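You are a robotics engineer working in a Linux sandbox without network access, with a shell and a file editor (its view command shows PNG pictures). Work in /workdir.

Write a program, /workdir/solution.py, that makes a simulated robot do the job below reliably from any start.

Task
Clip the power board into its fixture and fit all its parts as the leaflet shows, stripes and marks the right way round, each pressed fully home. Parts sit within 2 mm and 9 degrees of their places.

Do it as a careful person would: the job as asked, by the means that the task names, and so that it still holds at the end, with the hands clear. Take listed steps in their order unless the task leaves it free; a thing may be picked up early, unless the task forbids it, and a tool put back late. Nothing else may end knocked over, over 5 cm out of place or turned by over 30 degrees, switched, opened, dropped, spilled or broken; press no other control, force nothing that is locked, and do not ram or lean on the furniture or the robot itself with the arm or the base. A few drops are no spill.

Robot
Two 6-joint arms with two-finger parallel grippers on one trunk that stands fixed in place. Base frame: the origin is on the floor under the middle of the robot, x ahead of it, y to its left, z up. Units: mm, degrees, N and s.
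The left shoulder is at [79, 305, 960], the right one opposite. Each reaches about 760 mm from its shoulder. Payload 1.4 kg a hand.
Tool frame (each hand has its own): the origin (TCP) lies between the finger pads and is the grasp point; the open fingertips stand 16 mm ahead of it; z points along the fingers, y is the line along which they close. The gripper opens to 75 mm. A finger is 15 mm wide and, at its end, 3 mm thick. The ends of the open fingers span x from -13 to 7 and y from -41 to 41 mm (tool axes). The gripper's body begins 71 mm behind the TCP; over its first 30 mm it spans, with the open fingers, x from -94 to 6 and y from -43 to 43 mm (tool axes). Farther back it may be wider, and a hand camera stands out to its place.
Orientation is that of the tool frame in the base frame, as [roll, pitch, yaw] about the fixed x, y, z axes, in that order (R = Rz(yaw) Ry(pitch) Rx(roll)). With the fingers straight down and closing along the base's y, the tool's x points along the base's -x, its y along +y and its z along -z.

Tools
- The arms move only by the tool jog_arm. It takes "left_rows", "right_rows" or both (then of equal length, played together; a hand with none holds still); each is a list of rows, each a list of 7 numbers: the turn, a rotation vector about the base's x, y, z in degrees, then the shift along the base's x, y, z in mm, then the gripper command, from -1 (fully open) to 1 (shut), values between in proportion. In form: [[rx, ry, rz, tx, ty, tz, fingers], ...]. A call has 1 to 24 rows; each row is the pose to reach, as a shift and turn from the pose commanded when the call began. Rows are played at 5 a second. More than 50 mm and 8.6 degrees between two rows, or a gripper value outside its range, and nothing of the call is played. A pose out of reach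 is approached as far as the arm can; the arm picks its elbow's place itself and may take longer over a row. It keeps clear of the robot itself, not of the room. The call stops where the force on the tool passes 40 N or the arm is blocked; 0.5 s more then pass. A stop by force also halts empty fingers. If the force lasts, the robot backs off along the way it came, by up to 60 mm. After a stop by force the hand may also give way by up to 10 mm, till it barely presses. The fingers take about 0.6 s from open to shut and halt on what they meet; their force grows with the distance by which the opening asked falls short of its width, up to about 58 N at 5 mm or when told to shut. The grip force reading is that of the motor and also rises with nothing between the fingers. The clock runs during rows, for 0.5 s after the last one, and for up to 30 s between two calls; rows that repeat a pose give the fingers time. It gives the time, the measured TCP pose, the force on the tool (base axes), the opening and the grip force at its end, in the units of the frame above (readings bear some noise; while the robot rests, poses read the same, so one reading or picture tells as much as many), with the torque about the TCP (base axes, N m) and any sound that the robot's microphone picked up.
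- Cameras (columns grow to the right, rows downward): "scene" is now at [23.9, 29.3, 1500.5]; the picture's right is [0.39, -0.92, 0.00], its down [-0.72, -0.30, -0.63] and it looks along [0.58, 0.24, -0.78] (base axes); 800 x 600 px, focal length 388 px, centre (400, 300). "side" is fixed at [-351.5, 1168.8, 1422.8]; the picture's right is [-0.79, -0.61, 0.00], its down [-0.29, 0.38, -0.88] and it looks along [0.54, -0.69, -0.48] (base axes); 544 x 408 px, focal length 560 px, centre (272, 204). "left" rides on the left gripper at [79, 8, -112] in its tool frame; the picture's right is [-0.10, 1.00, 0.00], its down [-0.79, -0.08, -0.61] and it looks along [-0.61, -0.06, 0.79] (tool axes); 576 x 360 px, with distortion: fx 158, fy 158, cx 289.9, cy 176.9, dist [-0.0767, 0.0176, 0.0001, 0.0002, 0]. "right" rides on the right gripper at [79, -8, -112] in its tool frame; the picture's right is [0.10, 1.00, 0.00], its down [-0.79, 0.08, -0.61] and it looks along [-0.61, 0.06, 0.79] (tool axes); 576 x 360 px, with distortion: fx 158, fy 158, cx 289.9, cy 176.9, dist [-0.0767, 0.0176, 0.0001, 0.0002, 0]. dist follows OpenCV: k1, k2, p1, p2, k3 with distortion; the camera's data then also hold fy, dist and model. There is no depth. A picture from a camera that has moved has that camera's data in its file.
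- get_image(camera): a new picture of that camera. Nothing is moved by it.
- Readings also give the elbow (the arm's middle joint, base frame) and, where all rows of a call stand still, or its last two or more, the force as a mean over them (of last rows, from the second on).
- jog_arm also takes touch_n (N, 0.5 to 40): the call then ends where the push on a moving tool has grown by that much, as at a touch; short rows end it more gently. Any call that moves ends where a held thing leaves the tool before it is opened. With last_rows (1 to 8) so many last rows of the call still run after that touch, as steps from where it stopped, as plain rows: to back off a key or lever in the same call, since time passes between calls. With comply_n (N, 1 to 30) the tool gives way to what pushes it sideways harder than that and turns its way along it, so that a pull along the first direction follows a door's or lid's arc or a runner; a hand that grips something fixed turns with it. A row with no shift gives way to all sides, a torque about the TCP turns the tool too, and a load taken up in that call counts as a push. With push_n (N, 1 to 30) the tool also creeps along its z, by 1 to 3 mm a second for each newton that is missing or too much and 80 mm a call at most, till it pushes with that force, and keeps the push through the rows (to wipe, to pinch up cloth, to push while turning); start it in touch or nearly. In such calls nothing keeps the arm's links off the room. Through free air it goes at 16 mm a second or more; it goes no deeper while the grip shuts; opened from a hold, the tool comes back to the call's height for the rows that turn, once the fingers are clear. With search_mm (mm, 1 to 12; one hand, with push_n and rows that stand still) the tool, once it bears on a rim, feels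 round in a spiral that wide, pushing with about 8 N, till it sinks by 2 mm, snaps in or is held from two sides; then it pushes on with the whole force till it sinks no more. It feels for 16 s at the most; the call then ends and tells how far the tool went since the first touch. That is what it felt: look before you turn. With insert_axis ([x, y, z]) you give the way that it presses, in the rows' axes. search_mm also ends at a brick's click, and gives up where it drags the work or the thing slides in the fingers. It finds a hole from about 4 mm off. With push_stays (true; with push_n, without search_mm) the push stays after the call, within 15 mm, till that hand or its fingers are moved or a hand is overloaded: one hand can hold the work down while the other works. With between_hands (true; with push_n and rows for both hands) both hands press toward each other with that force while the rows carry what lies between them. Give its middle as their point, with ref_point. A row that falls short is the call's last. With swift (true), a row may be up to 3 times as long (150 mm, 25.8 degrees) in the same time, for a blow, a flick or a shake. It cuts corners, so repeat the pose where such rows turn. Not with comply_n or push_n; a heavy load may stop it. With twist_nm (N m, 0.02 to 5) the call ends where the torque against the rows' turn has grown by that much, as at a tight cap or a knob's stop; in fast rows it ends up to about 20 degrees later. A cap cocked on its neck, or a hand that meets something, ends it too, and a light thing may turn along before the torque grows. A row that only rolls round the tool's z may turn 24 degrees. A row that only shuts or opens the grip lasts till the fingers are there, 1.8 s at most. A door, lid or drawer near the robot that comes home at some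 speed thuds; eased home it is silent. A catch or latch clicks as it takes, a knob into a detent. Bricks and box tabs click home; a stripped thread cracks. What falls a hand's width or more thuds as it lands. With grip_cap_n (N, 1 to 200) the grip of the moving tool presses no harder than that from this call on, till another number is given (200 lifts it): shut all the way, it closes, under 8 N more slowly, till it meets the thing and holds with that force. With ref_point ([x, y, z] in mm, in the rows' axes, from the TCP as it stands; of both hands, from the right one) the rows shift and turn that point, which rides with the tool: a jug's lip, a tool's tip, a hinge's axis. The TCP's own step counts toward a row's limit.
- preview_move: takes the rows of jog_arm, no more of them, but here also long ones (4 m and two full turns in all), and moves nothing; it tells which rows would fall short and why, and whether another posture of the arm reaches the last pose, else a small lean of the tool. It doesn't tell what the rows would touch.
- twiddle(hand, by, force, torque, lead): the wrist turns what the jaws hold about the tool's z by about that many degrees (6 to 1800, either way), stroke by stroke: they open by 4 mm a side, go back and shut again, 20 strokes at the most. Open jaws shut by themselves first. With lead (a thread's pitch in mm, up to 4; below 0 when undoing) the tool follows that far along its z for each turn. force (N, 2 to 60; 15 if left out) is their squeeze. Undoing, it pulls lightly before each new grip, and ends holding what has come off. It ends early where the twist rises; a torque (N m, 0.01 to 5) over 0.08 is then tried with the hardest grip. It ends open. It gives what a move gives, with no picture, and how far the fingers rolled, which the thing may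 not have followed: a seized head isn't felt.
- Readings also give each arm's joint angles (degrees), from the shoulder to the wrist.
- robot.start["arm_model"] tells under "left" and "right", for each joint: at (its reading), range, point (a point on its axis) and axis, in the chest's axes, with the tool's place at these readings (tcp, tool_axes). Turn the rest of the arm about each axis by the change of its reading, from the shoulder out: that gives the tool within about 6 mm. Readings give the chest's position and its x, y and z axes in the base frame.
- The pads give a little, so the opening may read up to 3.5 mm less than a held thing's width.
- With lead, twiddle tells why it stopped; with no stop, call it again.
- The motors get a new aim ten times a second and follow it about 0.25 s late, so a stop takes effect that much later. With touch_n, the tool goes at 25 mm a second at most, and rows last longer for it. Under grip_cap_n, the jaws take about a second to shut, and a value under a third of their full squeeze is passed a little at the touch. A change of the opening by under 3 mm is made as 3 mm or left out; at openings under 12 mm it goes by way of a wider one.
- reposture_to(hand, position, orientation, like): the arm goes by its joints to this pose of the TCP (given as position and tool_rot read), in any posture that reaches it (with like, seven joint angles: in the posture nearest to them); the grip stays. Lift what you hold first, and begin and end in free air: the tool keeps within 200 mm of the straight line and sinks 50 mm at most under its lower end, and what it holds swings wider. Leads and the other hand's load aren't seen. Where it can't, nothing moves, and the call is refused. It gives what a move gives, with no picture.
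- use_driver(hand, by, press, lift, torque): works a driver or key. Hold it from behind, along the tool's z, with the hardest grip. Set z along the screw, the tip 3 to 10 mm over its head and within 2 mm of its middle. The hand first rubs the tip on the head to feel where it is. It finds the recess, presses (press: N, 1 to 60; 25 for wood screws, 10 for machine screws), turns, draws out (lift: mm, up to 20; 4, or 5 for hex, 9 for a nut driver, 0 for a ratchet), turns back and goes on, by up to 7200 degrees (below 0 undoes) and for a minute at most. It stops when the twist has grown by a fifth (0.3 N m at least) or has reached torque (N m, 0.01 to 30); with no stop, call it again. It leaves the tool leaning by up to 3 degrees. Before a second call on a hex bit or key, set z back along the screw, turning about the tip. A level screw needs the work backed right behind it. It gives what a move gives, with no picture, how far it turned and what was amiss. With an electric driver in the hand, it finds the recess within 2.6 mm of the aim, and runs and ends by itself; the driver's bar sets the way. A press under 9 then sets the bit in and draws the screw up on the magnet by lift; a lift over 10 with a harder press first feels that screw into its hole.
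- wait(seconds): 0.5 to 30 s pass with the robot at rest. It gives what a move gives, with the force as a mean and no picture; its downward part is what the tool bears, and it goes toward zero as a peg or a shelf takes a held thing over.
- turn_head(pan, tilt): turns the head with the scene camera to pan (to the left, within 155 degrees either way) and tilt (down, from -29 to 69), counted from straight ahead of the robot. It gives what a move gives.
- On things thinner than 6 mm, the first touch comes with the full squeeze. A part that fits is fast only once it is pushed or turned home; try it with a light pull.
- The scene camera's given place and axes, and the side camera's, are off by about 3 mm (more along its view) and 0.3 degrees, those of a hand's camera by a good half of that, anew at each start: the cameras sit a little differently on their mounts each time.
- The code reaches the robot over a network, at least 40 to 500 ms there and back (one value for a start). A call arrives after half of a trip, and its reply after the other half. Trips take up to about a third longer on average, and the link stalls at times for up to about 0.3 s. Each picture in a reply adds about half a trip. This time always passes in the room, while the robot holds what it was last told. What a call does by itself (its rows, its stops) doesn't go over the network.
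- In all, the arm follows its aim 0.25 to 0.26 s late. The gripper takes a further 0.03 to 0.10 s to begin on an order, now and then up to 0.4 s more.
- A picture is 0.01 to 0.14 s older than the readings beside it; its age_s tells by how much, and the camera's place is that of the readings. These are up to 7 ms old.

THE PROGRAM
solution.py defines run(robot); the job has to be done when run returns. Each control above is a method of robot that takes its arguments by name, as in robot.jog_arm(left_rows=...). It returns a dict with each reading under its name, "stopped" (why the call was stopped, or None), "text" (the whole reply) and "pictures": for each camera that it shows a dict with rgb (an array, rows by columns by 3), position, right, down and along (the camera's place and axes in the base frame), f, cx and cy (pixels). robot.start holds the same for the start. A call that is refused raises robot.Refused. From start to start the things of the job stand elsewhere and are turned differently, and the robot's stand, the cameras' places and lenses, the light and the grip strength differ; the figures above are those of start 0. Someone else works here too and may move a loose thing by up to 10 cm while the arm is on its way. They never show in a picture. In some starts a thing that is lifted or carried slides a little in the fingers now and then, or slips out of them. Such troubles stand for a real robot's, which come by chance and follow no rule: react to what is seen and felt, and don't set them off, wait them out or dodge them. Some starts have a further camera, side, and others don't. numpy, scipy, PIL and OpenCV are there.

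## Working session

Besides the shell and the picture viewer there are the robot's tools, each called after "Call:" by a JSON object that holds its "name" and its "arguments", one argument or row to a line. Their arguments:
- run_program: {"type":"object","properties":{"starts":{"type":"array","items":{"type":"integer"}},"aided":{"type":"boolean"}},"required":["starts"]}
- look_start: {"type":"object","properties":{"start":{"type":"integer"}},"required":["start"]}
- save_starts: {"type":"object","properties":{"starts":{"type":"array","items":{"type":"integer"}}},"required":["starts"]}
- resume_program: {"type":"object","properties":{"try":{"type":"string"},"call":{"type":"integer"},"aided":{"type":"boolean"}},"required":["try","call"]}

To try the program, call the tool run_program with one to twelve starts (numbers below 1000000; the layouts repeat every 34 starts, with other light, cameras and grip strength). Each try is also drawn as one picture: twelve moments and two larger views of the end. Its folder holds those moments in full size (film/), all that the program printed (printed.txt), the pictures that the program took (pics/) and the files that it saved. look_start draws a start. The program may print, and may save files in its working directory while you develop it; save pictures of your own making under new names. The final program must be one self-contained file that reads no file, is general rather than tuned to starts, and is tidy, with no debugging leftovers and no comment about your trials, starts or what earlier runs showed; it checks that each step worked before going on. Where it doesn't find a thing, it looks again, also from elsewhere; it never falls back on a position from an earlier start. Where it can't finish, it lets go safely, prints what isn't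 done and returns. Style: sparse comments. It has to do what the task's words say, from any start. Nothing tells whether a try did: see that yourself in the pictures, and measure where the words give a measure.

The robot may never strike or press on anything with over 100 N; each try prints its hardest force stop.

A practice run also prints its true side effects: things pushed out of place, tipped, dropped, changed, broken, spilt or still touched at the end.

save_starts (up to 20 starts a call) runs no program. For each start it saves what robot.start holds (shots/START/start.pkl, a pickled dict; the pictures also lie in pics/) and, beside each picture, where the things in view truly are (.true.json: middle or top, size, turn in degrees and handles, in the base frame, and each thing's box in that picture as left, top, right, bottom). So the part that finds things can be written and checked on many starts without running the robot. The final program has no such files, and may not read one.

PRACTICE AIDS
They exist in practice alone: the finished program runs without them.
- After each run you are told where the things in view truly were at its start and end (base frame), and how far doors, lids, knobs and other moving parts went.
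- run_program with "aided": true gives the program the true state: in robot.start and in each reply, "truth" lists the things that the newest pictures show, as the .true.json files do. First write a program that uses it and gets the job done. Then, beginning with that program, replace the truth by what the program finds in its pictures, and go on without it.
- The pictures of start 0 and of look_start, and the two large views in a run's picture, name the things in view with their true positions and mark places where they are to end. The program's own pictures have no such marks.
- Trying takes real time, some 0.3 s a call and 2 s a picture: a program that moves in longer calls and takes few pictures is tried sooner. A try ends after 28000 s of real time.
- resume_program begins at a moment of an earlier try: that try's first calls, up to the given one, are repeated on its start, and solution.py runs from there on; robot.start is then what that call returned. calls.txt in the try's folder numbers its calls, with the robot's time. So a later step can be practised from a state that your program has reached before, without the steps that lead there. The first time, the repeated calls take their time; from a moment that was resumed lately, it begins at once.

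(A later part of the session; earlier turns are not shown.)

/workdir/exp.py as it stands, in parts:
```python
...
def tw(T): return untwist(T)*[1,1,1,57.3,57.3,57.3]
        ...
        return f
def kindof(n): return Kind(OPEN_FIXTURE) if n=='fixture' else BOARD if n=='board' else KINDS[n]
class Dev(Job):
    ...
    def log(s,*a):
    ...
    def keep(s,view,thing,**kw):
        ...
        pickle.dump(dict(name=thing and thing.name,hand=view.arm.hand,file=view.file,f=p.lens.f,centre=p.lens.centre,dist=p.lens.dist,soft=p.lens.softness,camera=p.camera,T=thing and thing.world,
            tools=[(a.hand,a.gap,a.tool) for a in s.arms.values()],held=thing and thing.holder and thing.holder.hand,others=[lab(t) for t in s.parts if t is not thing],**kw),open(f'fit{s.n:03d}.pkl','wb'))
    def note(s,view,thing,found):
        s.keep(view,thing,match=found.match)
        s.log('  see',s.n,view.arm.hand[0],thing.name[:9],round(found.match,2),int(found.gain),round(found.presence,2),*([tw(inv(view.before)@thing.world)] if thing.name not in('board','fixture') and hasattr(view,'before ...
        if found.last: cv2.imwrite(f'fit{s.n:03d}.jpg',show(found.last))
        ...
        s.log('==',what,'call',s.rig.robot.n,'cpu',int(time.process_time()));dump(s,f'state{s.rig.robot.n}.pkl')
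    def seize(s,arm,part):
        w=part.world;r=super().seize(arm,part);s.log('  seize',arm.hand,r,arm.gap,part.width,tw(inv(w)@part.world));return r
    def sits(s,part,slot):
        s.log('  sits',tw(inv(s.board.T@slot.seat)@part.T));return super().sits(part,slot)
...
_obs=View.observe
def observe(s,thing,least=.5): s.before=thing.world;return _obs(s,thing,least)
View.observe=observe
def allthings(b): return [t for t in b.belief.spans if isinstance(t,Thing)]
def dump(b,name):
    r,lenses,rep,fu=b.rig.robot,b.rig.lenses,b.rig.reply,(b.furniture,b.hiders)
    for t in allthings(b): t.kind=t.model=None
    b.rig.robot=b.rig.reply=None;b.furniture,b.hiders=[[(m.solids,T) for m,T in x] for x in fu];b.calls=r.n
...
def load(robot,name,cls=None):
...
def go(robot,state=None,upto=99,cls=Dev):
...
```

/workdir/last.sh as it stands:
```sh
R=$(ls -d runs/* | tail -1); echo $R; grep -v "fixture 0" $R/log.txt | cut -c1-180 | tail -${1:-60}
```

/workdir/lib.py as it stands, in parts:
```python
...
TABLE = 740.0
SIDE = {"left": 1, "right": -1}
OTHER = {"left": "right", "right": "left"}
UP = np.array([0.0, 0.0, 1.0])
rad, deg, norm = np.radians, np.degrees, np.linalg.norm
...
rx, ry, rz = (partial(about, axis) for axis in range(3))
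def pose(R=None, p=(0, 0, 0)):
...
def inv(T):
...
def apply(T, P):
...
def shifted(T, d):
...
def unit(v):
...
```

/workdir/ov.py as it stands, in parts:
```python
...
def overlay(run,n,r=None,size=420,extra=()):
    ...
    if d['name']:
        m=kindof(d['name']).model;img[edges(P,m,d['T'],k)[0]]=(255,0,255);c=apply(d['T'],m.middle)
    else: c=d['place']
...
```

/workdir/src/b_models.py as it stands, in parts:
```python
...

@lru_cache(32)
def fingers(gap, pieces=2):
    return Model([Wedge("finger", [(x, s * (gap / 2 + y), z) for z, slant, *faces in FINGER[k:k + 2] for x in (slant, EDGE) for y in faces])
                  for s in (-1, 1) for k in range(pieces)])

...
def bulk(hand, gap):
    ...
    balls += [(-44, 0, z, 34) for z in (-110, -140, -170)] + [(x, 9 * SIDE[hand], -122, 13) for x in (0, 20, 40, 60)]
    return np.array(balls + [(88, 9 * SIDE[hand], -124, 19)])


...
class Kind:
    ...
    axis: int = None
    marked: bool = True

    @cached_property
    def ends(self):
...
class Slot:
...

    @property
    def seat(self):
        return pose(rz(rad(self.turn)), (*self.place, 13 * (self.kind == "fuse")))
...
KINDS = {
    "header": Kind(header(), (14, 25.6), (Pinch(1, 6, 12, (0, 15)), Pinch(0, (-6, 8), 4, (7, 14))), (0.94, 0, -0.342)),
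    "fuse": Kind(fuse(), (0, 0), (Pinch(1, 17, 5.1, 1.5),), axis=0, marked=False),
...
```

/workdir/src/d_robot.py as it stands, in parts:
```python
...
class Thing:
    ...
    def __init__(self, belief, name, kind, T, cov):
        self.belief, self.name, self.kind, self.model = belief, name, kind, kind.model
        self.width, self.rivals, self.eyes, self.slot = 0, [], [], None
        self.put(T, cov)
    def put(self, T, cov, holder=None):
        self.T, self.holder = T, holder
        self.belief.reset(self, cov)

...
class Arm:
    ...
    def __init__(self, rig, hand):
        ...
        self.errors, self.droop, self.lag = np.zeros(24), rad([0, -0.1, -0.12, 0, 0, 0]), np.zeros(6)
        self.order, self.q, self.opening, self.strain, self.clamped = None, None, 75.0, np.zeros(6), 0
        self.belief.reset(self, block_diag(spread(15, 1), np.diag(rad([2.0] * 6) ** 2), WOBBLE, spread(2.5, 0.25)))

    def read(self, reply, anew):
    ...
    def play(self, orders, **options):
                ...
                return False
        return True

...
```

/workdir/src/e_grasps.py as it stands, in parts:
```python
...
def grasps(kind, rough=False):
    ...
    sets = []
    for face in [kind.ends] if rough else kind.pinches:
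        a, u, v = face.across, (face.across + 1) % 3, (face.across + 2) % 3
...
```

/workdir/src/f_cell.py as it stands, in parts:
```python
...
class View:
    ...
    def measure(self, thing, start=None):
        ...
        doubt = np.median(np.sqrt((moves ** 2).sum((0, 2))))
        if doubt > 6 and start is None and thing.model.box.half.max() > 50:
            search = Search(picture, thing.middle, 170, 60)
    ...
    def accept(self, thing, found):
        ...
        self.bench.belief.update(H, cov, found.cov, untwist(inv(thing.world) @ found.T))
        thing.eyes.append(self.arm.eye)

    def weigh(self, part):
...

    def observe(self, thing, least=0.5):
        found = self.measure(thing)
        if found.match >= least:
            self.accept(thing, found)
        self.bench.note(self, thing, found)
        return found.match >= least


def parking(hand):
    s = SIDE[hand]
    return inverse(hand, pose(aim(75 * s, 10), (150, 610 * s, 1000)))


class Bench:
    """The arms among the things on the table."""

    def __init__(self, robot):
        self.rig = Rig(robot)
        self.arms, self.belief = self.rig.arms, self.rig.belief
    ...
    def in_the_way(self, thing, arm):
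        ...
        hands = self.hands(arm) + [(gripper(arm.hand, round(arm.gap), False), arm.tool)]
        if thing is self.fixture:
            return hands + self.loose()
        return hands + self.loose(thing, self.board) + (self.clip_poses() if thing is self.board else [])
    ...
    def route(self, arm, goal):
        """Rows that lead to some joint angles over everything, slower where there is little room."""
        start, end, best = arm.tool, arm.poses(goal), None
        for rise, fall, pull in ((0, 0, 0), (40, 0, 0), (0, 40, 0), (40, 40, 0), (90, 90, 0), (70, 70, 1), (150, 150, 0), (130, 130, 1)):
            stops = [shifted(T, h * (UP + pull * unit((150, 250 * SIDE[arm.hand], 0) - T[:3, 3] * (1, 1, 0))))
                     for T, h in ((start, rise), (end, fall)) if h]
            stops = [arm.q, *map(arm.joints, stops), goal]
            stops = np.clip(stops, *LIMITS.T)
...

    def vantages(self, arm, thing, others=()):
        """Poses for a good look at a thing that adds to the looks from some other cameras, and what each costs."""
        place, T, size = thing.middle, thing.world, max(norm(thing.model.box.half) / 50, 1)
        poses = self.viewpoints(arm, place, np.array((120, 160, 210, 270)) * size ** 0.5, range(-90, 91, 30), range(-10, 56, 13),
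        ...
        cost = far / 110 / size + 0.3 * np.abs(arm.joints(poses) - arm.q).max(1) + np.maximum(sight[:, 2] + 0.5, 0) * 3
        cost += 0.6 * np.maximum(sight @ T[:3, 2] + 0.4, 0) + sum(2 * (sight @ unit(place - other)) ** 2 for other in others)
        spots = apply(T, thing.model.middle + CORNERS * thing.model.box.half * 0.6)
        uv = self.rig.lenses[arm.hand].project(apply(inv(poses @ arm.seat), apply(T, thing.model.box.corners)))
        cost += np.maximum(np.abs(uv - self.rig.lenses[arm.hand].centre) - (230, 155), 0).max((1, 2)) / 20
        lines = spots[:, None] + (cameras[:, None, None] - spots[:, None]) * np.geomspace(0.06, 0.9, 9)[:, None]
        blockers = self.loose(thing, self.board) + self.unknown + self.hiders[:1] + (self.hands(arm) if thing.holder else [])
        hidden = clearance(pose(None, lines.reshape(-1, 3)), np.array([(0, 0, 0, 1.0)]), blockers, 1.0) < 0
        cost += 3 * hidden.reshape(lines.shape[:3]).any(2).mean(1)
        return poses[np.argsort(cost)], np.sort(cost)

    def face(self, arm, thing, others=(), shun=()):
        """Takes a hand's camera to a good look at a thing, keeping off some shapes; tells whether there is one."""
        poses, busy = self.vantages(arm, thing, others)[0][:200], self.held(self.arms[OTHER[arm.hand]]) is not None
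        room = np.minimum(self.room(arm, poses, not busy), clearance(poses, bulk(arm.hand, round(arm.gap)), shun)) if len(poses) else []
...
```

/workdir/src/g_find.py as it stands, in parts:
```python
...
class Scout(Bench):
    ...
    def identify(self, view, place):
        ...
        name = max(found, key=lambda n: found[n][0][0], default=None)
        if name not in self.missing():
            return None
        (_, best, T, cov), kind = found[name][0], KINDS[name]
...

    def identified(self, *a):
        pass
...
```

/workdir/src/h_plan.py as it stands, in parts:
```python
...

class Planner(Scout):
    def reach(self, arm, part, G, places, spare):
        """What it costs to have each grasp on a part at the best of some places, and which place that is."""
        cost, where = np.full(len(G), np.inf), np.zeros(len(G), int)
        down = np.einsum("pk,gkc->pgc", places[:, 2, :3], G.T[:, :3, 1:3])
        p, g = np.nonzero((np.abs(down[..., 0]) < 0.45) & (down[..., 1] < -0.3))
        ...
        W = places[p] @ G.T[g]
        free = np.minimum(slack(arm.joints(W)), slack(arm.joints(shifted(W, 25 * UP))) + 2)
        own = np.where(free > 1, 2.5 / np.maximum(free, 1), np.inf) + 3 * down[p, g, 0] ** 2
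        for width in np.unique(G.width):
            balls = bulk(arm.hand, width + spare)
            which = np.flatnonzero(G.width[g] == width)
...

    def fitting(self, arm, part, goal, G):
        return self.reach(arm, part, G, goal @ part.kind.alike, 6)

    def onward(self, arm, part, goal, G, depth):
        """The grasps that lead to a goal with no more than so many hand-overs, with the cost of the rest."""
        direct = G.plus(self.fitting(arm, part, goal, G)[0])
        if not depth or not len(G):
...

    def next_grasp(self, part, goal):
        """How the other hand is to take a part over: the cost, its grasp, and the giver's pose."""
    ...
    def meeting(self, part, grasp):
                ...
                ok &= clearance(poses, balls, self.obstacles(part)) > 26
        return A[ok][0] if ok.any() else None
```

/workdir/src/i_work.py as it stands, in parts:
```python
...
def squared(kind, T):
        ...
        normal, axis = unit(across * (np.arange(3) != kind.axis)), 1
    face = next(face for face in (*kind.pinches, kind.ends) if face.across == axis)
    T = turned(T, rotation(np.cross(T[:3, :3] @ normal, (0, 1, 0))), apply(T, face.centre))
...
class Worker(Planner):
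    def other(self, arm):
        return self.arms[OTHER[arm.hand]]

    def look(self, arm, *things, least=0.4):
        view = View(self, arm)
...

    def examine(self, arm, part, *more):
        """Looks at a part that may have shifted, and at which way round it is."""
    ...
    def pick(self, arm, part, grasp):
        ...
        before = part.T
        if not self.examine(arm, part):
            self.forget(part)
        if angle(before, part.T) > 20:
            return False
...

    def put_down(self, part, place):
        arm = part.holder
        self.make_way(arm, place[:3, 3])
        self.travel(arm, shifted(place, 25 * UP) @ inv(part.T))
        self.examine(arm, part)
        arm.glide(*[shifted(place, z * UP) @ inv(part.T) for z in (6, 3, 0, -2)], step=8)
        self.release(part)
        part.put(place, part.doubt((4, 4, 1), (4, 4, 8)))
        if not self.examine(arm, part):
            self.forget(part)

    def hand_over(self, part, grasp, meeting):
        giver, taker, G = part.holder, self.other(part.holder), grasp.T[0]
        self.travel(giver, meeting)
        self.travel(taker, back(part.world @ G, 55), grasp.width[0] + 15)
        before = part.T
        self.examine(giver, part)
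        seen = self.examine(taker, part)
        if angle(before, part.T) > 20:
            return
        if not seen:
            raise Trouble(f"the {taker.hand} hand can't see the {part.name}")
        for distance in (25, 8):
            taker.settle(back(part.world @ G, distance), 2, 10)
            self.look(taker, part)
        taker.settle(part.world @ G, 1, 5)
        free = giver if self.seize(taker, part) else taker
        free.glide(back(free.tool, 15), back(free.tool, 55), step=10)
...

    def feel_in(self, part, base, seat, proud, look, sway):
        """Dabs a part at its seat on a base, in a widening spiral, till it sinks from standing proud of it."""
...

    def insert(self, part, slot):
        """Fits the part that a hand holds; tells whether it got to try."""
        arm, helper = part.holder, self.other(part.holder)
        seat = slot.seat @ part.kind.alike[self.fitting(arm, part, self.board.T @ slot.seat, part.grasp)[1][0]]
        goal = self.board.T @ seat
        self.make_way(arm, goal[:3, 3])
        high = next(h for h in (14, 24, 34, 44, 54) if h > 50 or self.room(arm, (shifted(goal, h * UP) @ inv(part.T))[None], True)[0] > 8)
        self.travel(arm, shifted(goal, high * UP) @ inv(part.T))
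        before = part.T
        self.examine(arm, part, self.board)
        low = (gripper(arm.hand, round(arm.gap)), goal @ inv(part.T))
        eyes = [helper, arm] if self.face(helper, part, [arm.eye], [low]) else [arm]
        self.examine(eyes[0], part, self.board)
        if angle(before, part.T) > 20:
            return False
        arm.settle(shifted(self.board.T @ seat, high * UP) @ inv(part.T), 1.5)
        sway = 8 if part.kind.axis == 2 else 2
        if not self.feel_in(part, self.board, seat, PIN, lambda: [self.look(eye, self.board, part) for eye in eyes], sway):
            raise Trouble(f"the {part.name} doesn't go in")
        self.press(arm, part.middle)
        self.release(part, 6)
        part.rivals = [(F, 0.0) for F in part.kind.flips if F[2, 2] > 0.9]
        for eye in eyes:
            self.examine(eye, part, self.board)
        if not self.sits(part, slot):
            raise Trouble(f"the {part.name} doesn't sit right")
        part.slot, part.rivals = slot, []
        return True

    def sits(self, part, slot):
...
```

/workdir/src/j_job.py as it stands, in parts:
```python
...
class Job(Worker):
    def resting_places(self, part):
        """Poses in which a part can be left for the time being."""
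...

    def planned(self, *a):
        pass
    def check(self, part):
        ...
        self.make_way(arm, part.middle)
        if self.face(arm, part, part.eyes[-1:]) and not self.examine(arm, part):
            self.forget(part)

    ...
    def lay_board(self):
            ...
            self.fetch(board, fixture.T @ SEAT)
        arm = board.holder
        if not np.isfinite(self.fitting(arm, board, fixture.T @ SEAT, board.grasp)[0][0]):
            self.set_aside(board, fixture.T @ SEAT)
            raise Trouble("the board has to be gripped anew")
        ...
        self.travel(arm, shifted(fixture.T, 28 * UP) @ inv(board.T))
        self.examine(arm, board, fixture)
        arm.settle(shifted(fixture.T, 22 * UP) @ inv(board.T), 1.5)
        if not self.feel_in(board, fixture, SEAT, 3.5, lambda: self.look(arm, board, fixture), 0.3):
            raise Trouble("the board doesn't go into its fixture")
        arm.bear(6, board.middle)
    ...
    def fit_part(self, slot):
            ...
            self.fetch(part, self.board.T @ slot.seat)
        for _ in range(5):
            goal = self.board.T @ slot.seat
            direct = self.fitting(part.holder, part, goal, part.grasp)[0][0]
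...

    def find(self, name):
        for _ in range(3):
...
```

```bash
cd /workdir; python - <<'E'
def sub(p,*pairs):
    s=open(p).read()
    for a,b in pairs:
        if isinstance(a,tuple):
            i=s.index(a[0]);j=s.index(a[1],i);s=s[:i]+b+s[j:]
        else:
            assert a in s,(p,a);s=s.replace(a,b)
    open(p,'w').write(s)
import inspect
open('ed.py','w').write('''def sub(p,*pairs):
    p='/workdir/'+p;s=open(p).read()
    for a,b in pairs:
        if isinstance(a,tuple):
            i=s.index(a[0]);j=s.index(a[1],i) if a[1] else len(s);s=s[:i]+b+s[j:]
        else:
            assert a in s,(p,a);s=s.replace(a,b)
    open(p,'w').write(s)
''')
sub('src/b_models.py',
('''    marked: bool = True
''','''    marked: bool = True
    makeshift: tuple = ()
'''),
("(Pinch(1, 6, 12, (0, 15)), Pinch(0, (-6, 8), 4, (7, 14))), (0.94, 0, -0.342))","(Pinch(1, 6, 12, (0, 15)),), (0.94, 0, -0.342), makeshift=(Pinch(0, (-6, 8), 4, (7, 14)),))"),
('''@lru_cache(32)
def bulk(hand, gap):
    """Balls (x, y, z, radius) that fill the gripper; those far from the fingertips are generous."""
''','''@lru_cache(64)
def bulk(hand, gap, leeway=0):
    """Balls (x, y, z, radius) that fill the gripper; leeway lets it swing by some degrees about the fingertips."""
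'''),
('''    return np.array(balls + [(88, 9 * SIDE[hand], -124, 19)])
''','''    balls = np.array(balls + [(88, 9 * SIDE[hand], -124, 19)])
    balls[:, 3] += rad(leeway) * np.hypot(balls[:, 0], balls[:, 2] - 16)
    return balls
'''))
sub('src/e_grasps.py',("[kind.ends] if rough else","(kind.ends, *kind.makeshift) if rough else"))
sub('src/d_robot.py',
('''        self.order, self.q, self.opening, self.strain, self.clamped = None, None, 75.0, np.zeros(6), 0
''','''        self.order, self.q, self.opening, self.strain, self.clamped = None, None, 75.0, np.zeros(6), 0
        self.name, self.eyes = hand + " hand", []
'''),
('''    @property
    def tip(self):''','''    world = tool

    @property
    def model(self):
        return fingers(round(2 * self.gap) / 2)

    @property
    def tip(self):'''),
("self.width, self.rivals, self.eyes, self.slot = 0, [], [], None","self.width, self.rivals, self.eyes, self.slot, self.gauged = 0, [], [], None, False"),
('''        self.T, self.holder = T, holder
''','''        self.T, self.holder, self.gauged = T, holder, False
'''),
("self.width, self.rivals, self.eyes, self.slot, self.gauged = 0, [], [], None, False","self.width, self.rivals, self.eyes, self.slot = 0, [], [], None"))
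sub('src/f_cell.py',
("        thing.eyes.append(self.arm.eye)\n","        thing.eyes.append(apply(inv(thing.world), self.arm.eye))\n"),
("if doubt > 6 and start is None and thing.model.box.half.max() > 50:","if doubt > 6 and start is None and thing.model.box.half.max() > 90:"),
(("    def observe(self, thing, least=0.5):","def parking"),'''    def observe(self, thing, least=0.5):
        found = self.measure(thing)
        seen = found.match >= least and found.presence > 0.35 and found.gain > 0
        if seen:
            self.accept(thing, found)
        self.bench.note(self, thing, found)
        return seen

    def shift(self, part):
        """By how many pixels a held part is seen off its place in the fingers."""
        picture, T = self.picture(part), part.world
        found = fit(picture, part.model, T, part.doubt((2.5, 0.3, 2.5), (0.5, 6, 0.5)))
        self.bench.note(self, part, found)
        off = picture.project(apply(found.T, part.model.hull)) - picture.project(apply(T, part.model.hull))
        return math.sqrt((off ** 2).sum(1).mean())


'''),
('''        if thing is self.fixture:
''','''        if isinstance(thing, Arm):
            return hands[1:] + self.loose(self.board) + [(Model([Solid("black", (-110, 20), 55, (-90, -40))]), thing.tool)]
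        if thing is self.fixture:
'''),
(("        for rise, fall, pull in","            stops = [arm.q,"),'''        def via(T, h, way):
            home = unit((150, 250 * SIDE[arm.hand], 0) - T[:3, 3] * (1, 1, 0))
            return shifted(T, h * (UP, UP + home, 0.3 * UP - T[:3, 2])[way])

        for rise, fall, way in ((0, 0, 0), (40, 0, 0), (0, 40, 0), (40, 40, 0), (0, 70, 2), (70, 70, 2), (90, 90, 0), (70, 70, 1),
                                (150, 150, 0), (130, 130, 1), (130, 130, 2)):
            stops = [via(T, h, way) for T, h in ((start, rise), (end, fall)) if h]
'''),
("        start, end, best = arm.tool, arm.poses(goal), None\n","        start, end, best = arm.tool, arm.poses(goal), None\n\n"),
(("    def vantages(self, arm, thing, others=()):","        place, T, size"),'''    def vantages(self, arm, thing):
        """Poses for a good look at a thing that adds to the last one, the best first."""
'''),
("sum(2 * (sight @ unit(place - other)) ** 2 for other in others)","sum(2 * (sight @ unit(place - apply(T, eye))) ** 2 for eye in thing.eyes[-1:])"),
(("        spots = apply(T, thing.model.middle + CORNERS","    def face("),'''        uv = self.rig.lenses[arm.hand].project(apply(inv(poses @ arm.seat), apply(T, thing.model.box.corners)))
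        cost += np.maximum(np.abs(uv - self.rig.lenses[arm.hand].centre) - (230, 155), 0).max((1, 2)) / 20
        cost += 3 * hidden(thing.model, T, cameras, self.loose(thing, self.board) + self.unknown + self.hiders[:1])
        return poses[np.argsort(cost)]

'''),
("def face(self, arm, thing, others=(), shun=()):","def face(self, arm, thing, shun=()):"),
("self.vantages(arm, thing, others)[0][:200]","self.vantages(arm, thing)[:200]"),
("def parking(hand):",'''def hidden(model, T, cameras, blockers):
    """The share of a thing that is out of each camera's sight."""
    spots = apply(T, model.middle + CORNERS * model.box.half * 0.6)
    lines = spots[:, None] + (cameras[:, None, None] - spots[:, None]) * np.geomspace(0.05, 0.9, 12)[:, None]
    blocked = clearance(pose(None, lines.reshape(-1, 3)), np.array([(0, 0, 0, 1.5)]), blockers, 1.0) < 0
    return blocked.reshape(lines.shape[:3]).any(2).mean(1)


def parking(hand):'''))
sub('src/h_plan.py',
("def reach(self, arm, part, G, places, spare):","def reach(self, arm, part, G, places, spare, leeway=0):"),
("slack(arm.joints(shifted(W, 25 * UP))) + 2)","slack(arm.joints(shifted(W, 25 * UP))) + 2) - leeway"),
("balls = bulk(arm.hand, width + spare)","balls = bulk(arm.hand, width + spare, leeway)"),
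('''    def fitting(self, arm, part, goal, G):
        return self.reach(arm, part, G, goal @ part.kind.alike, 6)
''','''    def fitting(self, arm, part, goal, G, leeway=0):
        return self.reach(arm, part, G, goal @ part.kind.alike, 6, leeway)
'''),
("direct = G.plus(self.fitting(arm, part, goal, G)[0])","direct = G.plus(self.fitting(arm, part, goal, G, 4)[0])"),
(("    def next_grasp(self, part, goal):","        return A[ok][0] if ok.any() else None"),'''    def best_place(self, part, goal, places):
        """From which of some places a part is best taken to its goal, and at what cost."""
        best = np.inf, places[0]
        for depth, enough in enumerate((2.5, 0) if part is not self.board else (0,)):
            for arm in self.arms.values():
                G = self.onward(arm, part, goal, grasps(part.kind), depth).sample(400)
                cost, where = self.reach(arm, part, G, places, 13, 3)
                if (cost + G.cost).min(initial=np.inf) < best[0]:
                    best = (cost + G.cost).min(), places[where[np.argmin(cost + G.cost)]]
            if best[0] < enough:
                break
        return best

    def takings(self, part, goal):
        """The grasps with which the other hand may take a part over."""
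        giver, taker, G = part.holder, self.other(part.holder), grasps(part.kind)
        direct = self.onward(taker, part, goal, G, 0).sample(1500)
        direct = direct.plus(HANDING + together(giver.hand, part.grasp, direct)[0])
        if direct.cost.min(initial=np.inf) < 4:
            return direct.sample(12)
        some = G.sample(2000)
        some = self.onward(taker, part, goal, some.plus(HANDING + together(giver.hand, part.grasp, some)[0]), 1)
        return Grasps.join([direct, some]).sample(12)

    def showings(self, part):
        """Poses of the other hand, in a held part's frame, from which it sees what the holder's own camera can't."""
        arm, helper, n = part.holder, self.other(part.holder), 1500
        R, middle = TURNS[CHANCE.permutation(len(TURNS))[:n]], part.model.middle
        sight = (R @ ry(rad(CHANCE.uniform(-28, -8, n))) @ rx(rad(CHANCE.uniform(-20, 20, n))))[:, :, 2]
        far = CHANCE.uniform(95, 150, n)
        cameras = middle - far[:, None] * sight
        T, holder = pose(R, cameras) @ inv(helper.seat), [(gripper(arm.hand, part.width), inv(part.T))]
        own = unit(middle - apply(inv(part.T), arm.seat[:3, 3]))
        cost = far / 80 + 3 * hidden(part.model, np.eye(4), cameras, holder) + 3 * (sight @ own) ** 2 - np.abs(sight @ part.T[1, :3])
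        cost += sum(1.5 * np.maximum(sight @ unit(middle - eye), 0) ** 4 for eye in part.eyes[-3:])
        cost += np.where(clearance(T, bulk(helper.hand, round(helper.gap)), holder + [(part.model, np.eye(4))]) > 22, 0, np.inf)
        return Grasps(T, np.full(n, round(helper.gap)), np.zeros(n)).plus(cost)[:60]

    def meetings(self, part, options, distance):
        """Poses of the holder, each with an option that the other hand can get to from some distance back; the best first."""
        giver, taker = part.holder, self.other(part.holder)
        spots = np.array(list(itertools.product((300, 370, 440), (-110, 0, 110), (TABLE + 90, TABLE + 140))))
        places = pose(TURNS, spots[:, None]).reshape(-1, 4, 4) @ pose(None, -part.model.middle)
        places = places[slack(giver.joints(places @ inv(part.T))) > 10]
        places, options = places[CHANCE.integers(len(places), size=40000)], options[CHANCE.integers(len(options), size=40000)]
        A, B = places @ inv(part.T), places @ options.T
        qa, qb = giver.joints(A), taker.joints(B)
        free = np.minimum(slack(qa), slack(qb))
        over = np.abs(apply(inv(self.fixture.T), places[:, :3, 3])[:, :2]) < (130, 95)
        cost = options.cost + 12 / np.maximum(free, 1e-3) + 0.7 * (A[:, 2, 2] + (B @ taker.seat)[:, 2, 2]) + places[:, 2, 3] / 250
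        cost += 0.3 * over.all(1) + 0.15 * np.abs(qa - giver.q).max(1)
        best = np.argsort(cost)[:min(300, (free > 8).sum())]
        A, B, options = A[best], B[best], options[best]
        ok = apart(giver.hand, qa[best], qb[best]) > 20
        for arm, T, gap in ((giver, A, part.width), (taker, B, min(options.width.max(initial=0) + 16, 75))):
            for poses in (T, back(T, distance)):
                balls = bulk(arm.hand, gap)
                ok &= (slack(arm.joints(poses)) > 5) & (height(poses, balls) > 28)
                ok &= clearance(poses, balls, self.obstacles(part)) > 26
        return [(A[k], options[[k]]) for k in np.flatnonzero(ok)[:10]]
'''),
("        return A[ok][0] if ok.any() else None",""),
("class Planner(Scout):\n",'''class Planner(Scout):
    def other(self, arm):
        return self.arms[OTHER[arm.hand]]

'''))
sub('src/i_work.py',
('''    def other(self, arm):
        return self.arms[OTHER[arm.hand]]

''',''),
("(*kind.pinches, kind.ends) if","(*kind.pinches, *kind.makeshift, kind.ends) if"),
(("    def examine(self, arm, part, *more):","    def seize("),'''    def examine(self, view, part):
        """Finds a part that may have shifted, and which way round it is."""
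        scale = 0.4 if part is self.board else 1
        if not part.holder:
            self.belief.blur(part, part.doubt((1.5, 1.5, 0.1), (0.3, 0.3, 3 * scale)))
        if part.rivals:
            view.weigh(part)
        if view.observe(part):
            return True
        if part.holder:
            self.belief.blur(part, part.doubt((4, 0.3, 4), (1, 12 * scale, 1)))
        elif part is self.board:
            self.belief.blur(part, part.doubt((5, 5, 0.5), (2, 2, 5)))
        else:
            return self.recognise(view, part, self.guesses(view.picture(part), part.middle, part.name, 30))
        return view.observe(part, 0.45)

    def meet(self, part, options, distance):
        """Brings a held part and the other hand together; gives the option that this came to."""
        giver, taker = part.holder, self.other(part.holder)
        for A, option in self.meetings(part, options, distance) if len(options) else []:
            goal = giver.joints(A)
            if self.route(giver, goal) is None or apart(giver.hand, goal, taker.q) < 25:
                self.park(taker)
            now, giver.q = giver.q, goal
            clear = self.route(taker, taker.joints(back(part.world @ option.T[0], distance))) is not None
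            giver.q = now
            if clear:
                self.travel(giver, goal)
                self.travel(taker, back(part.world @ option.T[0], distance), min(option.width[0] + 15, 75) if distance else None)
                return option

    def gauge(self, part):
        """Shows a held part to the other hand's camera, to learn how it sits in the fingers."""
        arm, helper = part.holder, self.other(part.holder)
        self.belief.blur(part, part.doubt((1.5, 0.1, 1.5), (0.3, 4, 0.3)))
        for k in range(4):
            if not self.meet(part, self.showings(part), 0):
                self.park(helper)
                continue
            view, before = View(self, helper), part.T
            view.observe(arm, 0.4)
            seen = self.examine(view, part) and self.examine(View(self, arm), part)
            if seen and angle(before, part.T) < 10 and (k > 1 or not part.rivals):
                break
        part.gauged = True

    def unmoved(self, part, view):
        """Whether a part still sits in the fingers as it was gauged."""
        part.gauged = part.gauged and view.shift(part) < 2
        return part.gauged

'''),
("if not self.examine(arm, part):\n            self.forget(part)\n        if angle","if not self.examine(View(self, arm), part):\n            self.forget(part)\n        if norm(apply(before, part.model.middle) - part.middle) > 12 or angle"),
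("        self.examine(arm, part)\n        return True","        return True"),
(("    def put_down(self, part, place):","    def feel_in("),'''    def put_down(self, part, place):
        arm = part.holder
        self.make_way(arm, place[:3, 3])
        self.travel(arm, shifted(place, 25 * UP) @ inv(part.T))
        arm.glide(*[shifted(place, z * UP) @ inv(part.T) for z in (6, 3, 0, -2, -3.5)], step=8)
        self.release(part)
        part.put(place, part.doubt((4, 4, 1), (4, 4, 8)))
        if not self.examine(View(self, arm), part):
            self.forget(part)

    def hand_over(self, part, options):
        """Passes a part to the other hand; tells whether there is a way to."""
        giver, taker = part.holder, self.other(part.holder)
        grasp = self.meet(part, options, 55)
        if not grasp or not self.unmoved(part, View(self, giver)):
            return bool(grasp)
        for distance in (25, 8, 0):
            if not self.look(taker, giver):
                raise Trouble(f"the {taker.hand} camera can't make out the other hand")
            taker.settle(back(part.world @ grasp.T[0], distance), 1 + distance / 15, 5 + distance / 4)
        free = giver if self.seize(taker, part) else taker
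        free.glide(back(free.tool, 15), back(free.tool, 55), step=10)
        if free is taker:
            raise Trouble(f"the {taker.hand} hand got no hold of the {part.name}")
        return True

'''),
(("    def insert(self, part, slot):","    def sits("),'''    def insert(self, part, slot):
        """Fits the part that a hand holds; tells whether it got to try."""
        arm = part.holder
        seat = slot.seat @ part.kind.alike[self.fitting(arm, part, self.board.T @ slot.seat, part.grasp)[1][0]]
        goal = self.board.T @ seat
        self.make_way(arm, goal[:3, 3])
        high = next(h for h in (14, 24, 34, 44, 54) if h > 50 or self.room(arm, (shifted(goal, h * UP) @ inv(part.T))[None], True)[0] > 8)
        self.travel(arm, shifted(goal, high * UP) @ inv(part.T))
        view = View(self, arm)
        view.observe(self.board)
        if not self.unmoved(part, view):
            return False
        arm.settle(shifted(self.board.T @ seat, high * UP) @ inv(part.T), 1.5)
        sway = 8 if part.kind.axis == 2 else 2
        if not self.feel_in(part, self.board, seat, PIN, lambda: self.look(arm, self.board), sway):
            part.gauged = False
            raise Trouble(f"the {part.name} doesn't go in")
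        self.press(arm, part.middle)
        self.release(part, 6)
        part.put(self.board.T @ seat, part.doubt(1.5, 3))
        part.rivals = [(F, 0.0) for F in part.kind.flips if F[2, 2] > 0.9]
        view = View(self, arm)
        view.observe(self.board)
        if not self.examine(view, part) or not self.sits(part, slot):
            raise Trouble(f"the {part.name} doesn't sit right")
        part.slot, part.rivals = slot, []
        return True

'''))
sub('src/g_find.py',
(("        if name not in self.missing():\n            return None","    def identified("),'''        if name in self.missing():
            part = Thing(self.belief, name, KINDS[name], pose(None, place), np.eye(6))
            if self.recognise(view, part, found[name]):
                self.parts.append(part)

    def recognise(self, view, part, guesses):
        """Takes the best guess for a part's pose, if it is good, and keeps the others in mind."""
        if not guesses or guesses[0][1].match < 0.4 or guesses[0][1].presence < 0.55:
            return False
        (_, best, T, cov), kind = guesses[0], part.kind
        part.put(T, cov)
        view.accept(part, view.measure(part, best.T))
        part.rivals = []
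        for F in kind.flips + [inv(best.T) @ other.T for _, other, _, _ in guesses[1:]]:
            known = np.array([np.eye(4)] + [way for way, _ in part.rivals])
            if angle(F @ kind.alike[:, None], known).min() > 20:
                part.rivals.append((F, 0.0))
        view.weigh(part)
        return True

'''))
sub('src/j_job.py',
(("    def resting_places(self, part):","    def planned("),'''    def resting_places(self, part, rests):
        """Poses in which a part can be left for the time being, and what each costs."""
        if part is self.board:
            places = self.fixture.T @ pose(rz(rad([s * a for s in (-1, 1) for a in range(60, 121, 15)])), (0, 0, 5.8))
            return places, np.zeros(len(places))
        spots = apply(self.fixture.T, [(x, y, 0) for x in range(-340, 341, 20) for y in range(-185, 150, 20)]) * (1, 1, 0) + TABLE * UP
        room = clearance(pose(None, spots), np.array([(0, 0, 4, 0.0)]), self.obstacles(part), 70.0)
        cost = np.where((room > 30) & self.bare(spots), 25 / np.maximum(room, 1) + norm((spots - (390, 0, 0))[:, :2], axis=1) / 250, np.inf)
        spots, cost = (a[draw(cost, min(25, np.isfinite(cost).sum()))] for a in (spots, cost))
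        turns = pose(rz(rad(np.arange(0, 360, 20)))) @ np.array(rests)[:, None]
        places = pose(None, spots)[:, None] @ turns.reshape(-1, 4, 4)
        return places.reshape(-1, 4, 4), np.repeat(cost, places.shape[1])

    def set_aside(self, part, goal):
        """Moves a part to where it can be taken up well for its goal."""
        if not part.holder:
            arm, G = min(((arm, self.rough_picks(arm, part)) for arm in self.arms.values()), key=lambda o: o[1].cost.min(initial=np.inf))
            if not len(G):
                raise Trouble(f"no hand can get at the {part.name}")
            if not self.pick(arm, part, G[:1]):
                return
            self.examine(View(self, arm), part)
        arm, (places, cost) = part.holder, self.resting_places(part, part.kind.steady)
        ways = Grasps(places @ inv(part.T), np.full(len(places), part.width), cost)
        ways = ways.plus(self.reach(arm, part, ways, np.eye(4)[None], 12, 3)[0]).sample(200)
        if not len(ways):
            raise Trouble(f"there is nowhere to put the {part.name} down")
        self.put_down(part, self.best_place(part, goal, ways.T @ part.T)[1])

    def fetch(self, part, goal):
        """Takes a part up by a grasp that leads on to its goal; moves it first where that pays."""
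        for limit in (2.2, 3.5, 6, 12):
            cost, arm, grasp = self.first_grasp(part, goal)
            self.planned(part, cost, arm, grasp)
            rest = max(part.kind.steady, key=lambda T: T[2, :3] @ part.T[2, :3])
            if cost > limit and self.best_place(part, goal, self.resting_places(part, [rest])[0])[0] + 1 < cost or cost > limit + 3:
                self.set_aside(part, goal)
            elif self.pick(arm, part, grasp):
                return
        raise Trouble(f"there is no good grasp on the {part.name}")

'''),
("if self.face(arm, part, part.eyes[-1:]) and not self.examine(arm, part):","if self.face(arm, part) and not self.examine(View(self, arm), part):"),
('''        arm = board.holder
        if not np.isfinite''','''        arm = board.holder
        self.examine(View(self, arm), board)
        if not np.isfinite'''),
('''        self.examine(arm, board, fixture)
        arm.settle(shifted(fixture.T, 22 * UP) @ inv(board.T), 1.5)
        if not self.feel_in(board, fixture, SEAT, 3.5, lambda: self.look(arm, board, fixture), 0.3):
''','''
        def look():
            view = View(self, arm)
            view.observe(fixture)
            self.belief.blur(board, board.doubt(1, 1))
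            self.examine(view, board)

        look()
        arm.settle(shifted(fixture.T, 22 * UP) @ inv(board.T), 1.5)
        if not self.feel_in(board, fixture, SEAT, 3.5, look, 0.3):
'''),
("        self.examine(arm, board, fixture)\n        off","        look()\n        off"),
(("        for _ in range(5):\n            goal = self.board.T @ slot.seat","    def find(self"),'''        for _ in range(6):
            if not part.gauged:
                self.gauge(part)
            goal = self.board.T @ slot.seat
            direct = self.fitting(part.holder, part, goal, part.grasp)[0][0]
            options = self.takings(part, goal) if direct > 2.5 else part.grasp[:0]
            self.planned(part, direct, options.cost.min(initial=np.inf), None)
            if self.hand_over(part, options[options.cost < min(direct, 7)]):
                continue
            if not np.isfinite(direct):
                break
            if self.insert(part, slot):
                return
        self.set_aside(part, goal)
        raise Trouble(f"the {part.name} has to be gripped anew")

'''))
sub('exp.py',
("def kindof(n): return","def kindof(n): return Kind(fingers(20)) if 'hand' in n else"),
("held=thing and thing.holder and thing.holder.hand","held=getattr(thing,'holder',None) and thing.holder.hand"),
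("if thing.name not in('board','fixture') and hasattr(view,'before') else []))","if thing.name not in('board','fixture') and getattr(view,'whose',0) is thing else []))"),
("s.before=thing.world;","s.before=thing.world;s.whose=thing;"),
("View.observe=observe\n","View.observe=observe\n_sh=View.shift\ndef shift(s,p): r=_sh(s,p);s.bench.log('  shift',r);return r\nView.shift=shift\n"),
("    def sits(s,part,slot):","    def gauge(s,p): w=p.T;super().gauge(p);s.log('  gauged',tw(inv(p.T)),'moved',tw(inv(w)@p.T))\n    def sits(s,part,slot):"))
sub('ov.py',("m=kindof(d['name']).model;","m=fingers(next(g for h,g,T in d['tools'] if h in d['name'])) if 'hand' in d['name'] else kindof(d['name']).model;"))
E
python build.py; cat > solution.py <<'E'
import sys; sys.path.insert(0,'/workdir')
from exp import *
def run(robot):
    b=load(robot,'030_start17/state170')
    for h,a in b.arms.items(): a.name=h+' hand';a.eyes=[]
    for p in b.parts: p.eyes=[apply(inv(p.world),e) for e in p.eyes];p.gauged=False
    dump(b,'s.pkl');go(robot,os.getcwd().split('/')[-1]+'/s',9)
E
```

```text
(no output)
```

Call:
{"name": "resume_program", "arguments": {
  "try": "030_start17",
  "call": 170,
  "aided": true
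}}

```text
start 17: the program ran to its end; ended at 497 s after 93 calls; force stops 0; side effects: pb header is still touched; picture: runs/032_start17/film.png
truly, at the start (base frame, mm): power board middle [608.0, 369.0, 764.0], turned -36.0 degrees; signal header middle [605.0, -150.0, 746.0], turned 17.0 degrees; small capacitor middle [217.0, -422.0, 748.0], turned 177.0 degrees; small capacitor middle [251.0, -343.0, 748.0], turned -71.0 degrees; board relay middle [574.0, -304.0, 753.0], turned 47.0 degrees; board relay middle [525.0, -223.0, 753.0], turned -139.0 degrees; ring choke middle [318.0, 232.0, 756.0], turned -114.0 degrees; transformer middle [280.0, -301.0, 760.0], turned -69.0 degrees; three-way terminal middle [331.0, 23.0, 747.0], turned 63.0 degrees; four-way terminal middle [442.0, -216.0, 747.0], turned 20.0 degrees; large capacitor middle [274.0, -38.0, 752.0], turned -55.0 degrees; large capacitor middle [296.0, 126.0, 752.0], turned -107.0 degrees; finned regulator middle [599.0, -404.0, 751.0], turned -30.0 degrees; cartridge fuse middle [270.0, -229.0, 745.0], turned 95.0 degrees; front right swing clip middle [402.0, -147.0, 759.0], turned to 0.0 degrees (shut 0.0, open 90.0); front left swing clip middle [435.0, 68.0, 759.0], turned to 0.0 degrees (shut 0.0, open 90.0)
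truly, at the end (base frame, mm): power board middle [451.0, -45.0, 760.0], turned -99.0 degrees; signal header middle [298.0, 109.0, 876.0], turned -157.0 degrees; small capacitor middle [217.0, -422.0, 748.0], turned 177.0 degrees; small capacitor middle [251.0, -343.0, 748.0], turned -71.0 degrees; board relay middle [574.0, -304.0, 753.0], turned 47.0 degrees; board relay middle [525.0, -223.0, 753.0], turned -139.0 degrees; ring choke middle [318.0, 232.0, 756.0], turned -114.0 degrees; transformer middle [280.0, -301.0, 760.0], turned -69.0 degrees; three-way terminal middle [331.0, 23.0, 747.0], turned 63.0 degrees; four-way terminal middle [442.0, -216.0, 747.0], turned 20.0 degrees; large capacitor middle [274.0, -38.0, 752.0], turned -55.0 degrees; large capacitor middle [296.0, 126.0, 752.0], turned -107.0 degrees; finned regulator middle [599.0, -404.0, 751.0], turned -30.0 degrees; cartridge fuse middle [270.0, -229.0, 745.0], turned 95.0 degrees; front left swing clip middle [438.0, 64.0, 759.0], turned to 90.0 degrees (shut 0.0, open 90.0); narrow kitting plate middle [387.0, 274.0, 744.0], turned -99.0 degrees
truly, parts that move: front right swing clip turns from 0 (shut) to 90 (open) degrees: 0 at the start, 0 to 83.3 on the way, 83.3 at the end; front left swing clip turns from 0 (shut) to 90 (open) degrees: 0 at the start, 0 to 90 on the way, 90 at the end; back right swing clip turns from 0 (shut) to 90 (open) degrees: 90 at the start, 90 to 90 on the way, 90 at the end; back left swing clip turns from 0 (shut) to 90 (open) degrees: 90 at the start, 90 to 90 on the way, 90 at the end
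failed fit the header
```

```bash
cd /workdir; ./last.sh 90
```

```text
runs/032_start17
350 == 8 fit the header call 170 cpu 0
353   weigh 2 [(0, 0, 369), (1, -28, 365)]
353   see 1 r header 0.94 371 0.96 [ 0.2 -0.3  0.8 -0.5  1.   0.9]
353 plan header 4.24 right (np.int64(24), array([-16.5,   0. ,  -0.8,   0. ,  64. ,   0. ]))
359   weigh 2 [(0, 0, 181), (1, -32, 149)]
359   see 2 r header 0.92 180 0.92 [-0.3  0.7 -1.1 -0.7  0.   0. ]
363   see 3 r header 0.89 140 0.91 [ 0.1 -0.1  0.1  0.2 -0.1  0.1]
366   seize right True 23.2 24 [-0.  -0.3 -0.   0.  -0.  -0.1]
368   see 4 r header 0.66 3 0.72 [ 0.9 -0.1 -0.1  0.2  0.2  0.3]
377   see 5 r header 0.62 -22 -0.39 [0. 0. 0. 0. 0. 0.]
377   weigh 5 [(0, 0, 142), (3, 0, 124), (1, 0, 117), (2, 0, 106)]
377 plan header 0.84 left (np.int64(24), array([ -9.1,   0. ,  18.9,   0. , 131.3,   0. ]))
389   weigh 4 [(1, -25, 142), (0, 0, 109), (2, -36, 141), (3, -18, 111)]
389   see 6 l header 0.91 143 0.96 [-5.2 -0.6  5.9 -2.8  9.6 -1.2]
389 plan header 3.31 left (np.int64(24), array([ -5.6,   0. ,  -8.7,  39.2,   0. , 175.7]))
392   weigh 4 [(0, 0, 127), (2, -12, 127), (1, -8, 96), (3, -24, 98)]
392   see 7 l header 0.81 125 0.97 [-0.6 -0.2 -0.1  0.7  1.2 -0.7]
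394   see 8 l header 0.76 140 0.97 [ 0.7 -0.2 -0.6  0.2 -1.6 -0.9]
397   seize left True 23.0 24 [-0.   0.3 -0.  -0.   0.   0.2]
411   see 9 r left hand 0.04 -110 0.49 [0. 0. 0. 0. 0. 0.]
411   weigh 4 [(0, 0, 65), (2, -12, 22), (1, -39, 35), (3, -54, -99)]
411   see 10 r header 0.46 101 0.45 [0. 0. 0. 0. 0. 0.]
411   see 11 r header 0.49 101 0.47 [-2.9  1.7  1.4 -1.5 -1.8 -1. ]
411   weigh 2 [(0, 0, 118), (1, -55, 113)]
411   see 12 l header 0.78 123 0.83 [ 1.1 -0.4 -1.9  0.2 -1.7  0.3]
411   gauged [  -3.7    0.    -8.2  -44.5    1.5 -173.6] moved [-1.7  0.1 -0.7 -1.1 -3.4 -0.6]
411 plan header inf 2.92 None
429   see 13 l header 0.94 194 0.9
429   shift 1.08
429   see 14 r left hand 0.25 1 0.9 [0. 0. 0. 0. 0. 0.]
429 TROUBLE the right camera can't make out the other hand
429 plan header inf 2.74 None
434   see 15 l header 0.95 212 0.89
434   shift 0.98
434   see 16 r left hand 0.44 19 0.75 [-0.2  0.8 -1.6  0.2 -0.  -0. ]
437   see 17 r left hand 0.49 42 0.81 [ 0.2 -0.3 -1.4 -0.2 -0.1 -0.5]
440   see 18 r left hand 0.48 43 0.81 [ 0.1  0.2 -0.7 -0.1 -0.1 -0.1]
448   seize right False 38.4 24 [ 0.1 -0.  -0.1 -0.   0.1 -0. ]
450 TROUBLE the right hand got no hold of the header
450 plan header inf 2.38 None
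454   see 19 l header 0.83 125 0.87
454   shift 0.84
454   see 20 r left hand 0.44 19 0.81 [-1.9  1.9  0.5  1.  -0.6  2. ]
456   see 21 r left hand 0.61 46 0.82 [ 0.1 -0.6 -0.8  0.3 -0.1 -0.1]
458   see 22 r left hand 0.62 53 0.81 [-0.3 -0.4 -0.4  0.2 -0.2 -0.2]
466   seize right False 38.4 24 [-0.  -0.4  0.3  0.1  0.  -0.2]
468 TROUBLE the right hand got no hold of the header
468 plan header inf 2.11 None
471   see 23 l header 0.94 177 0.86
471   shift 0.75
471   see 24 r left hand 0.02 -185 0.01 [0. 0. 0. 0. 0. 0.]
471 TROUBLE the right camera can't make out the other hand
471 plan header inf 2.14 None
474   see 25 l header 0.94 164 0.86
474   shift 0.77
474   see 26 r left hand 0.31 23 0.81 [0. 0. 0. 0. 0. 0.]
474 TROUBLE the right camera can't make out the other hand
474 plan header inf 2.13 None
479   see 27 l header 0.95 213 0.88
479   shift 0.8
479   see 28 r left hand 0.58 32 0.71 [-0.4  0.2 -0.7  0.2  0.1 -0.2]
482   see 29 r left hand 0.48 30 0.7 [-0.  -0.7 -0.3  0.1 -0.1 -0.3]
485   see 30 r left hand 0.5 35 0.75 [ 0.2  0.3 -0.5  0.1  0.  -0.1]
496   seize right False 38.0 24 [-0.   0.1  0.  -0.  -0.  -0. ]
497 TROUBLE the right hand got no hold of the header
497 Traceback (most recent call last):
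  File "/workdir/exp.py", line 96, in go
    b.stage=k;b.mark(f'{k} {name}');b.attempt(step)
                                    ~~~~~~~~~^^^^^^
  File "/workdir/lib.py", line 2412, in attempt
    return step(*args)
  File "/workdir/lib.py", line 2380, in fit_part
    if self.hand_over(part, options[options.cost < min(direct, 7)]):
       ~~~~~~~~~~~~~~^^^^^^^^^^^^^^^^^^^^^^^^^^^^^^^^^^^^^^^^^^^^^^
  File "/workdir/lib.py", line 2146, in hand_over
    raise Trouble(f"the {taker.hand} hand got no hold of the {part.name}")
lib.Trouble: the right hand got no hold of the header
```

```bash
cd /workdir; rm -f v/*; python ov.py 032 55 5 6 8 9 11 14 18 22 24 27 28 30
```

```text
(no output)
```

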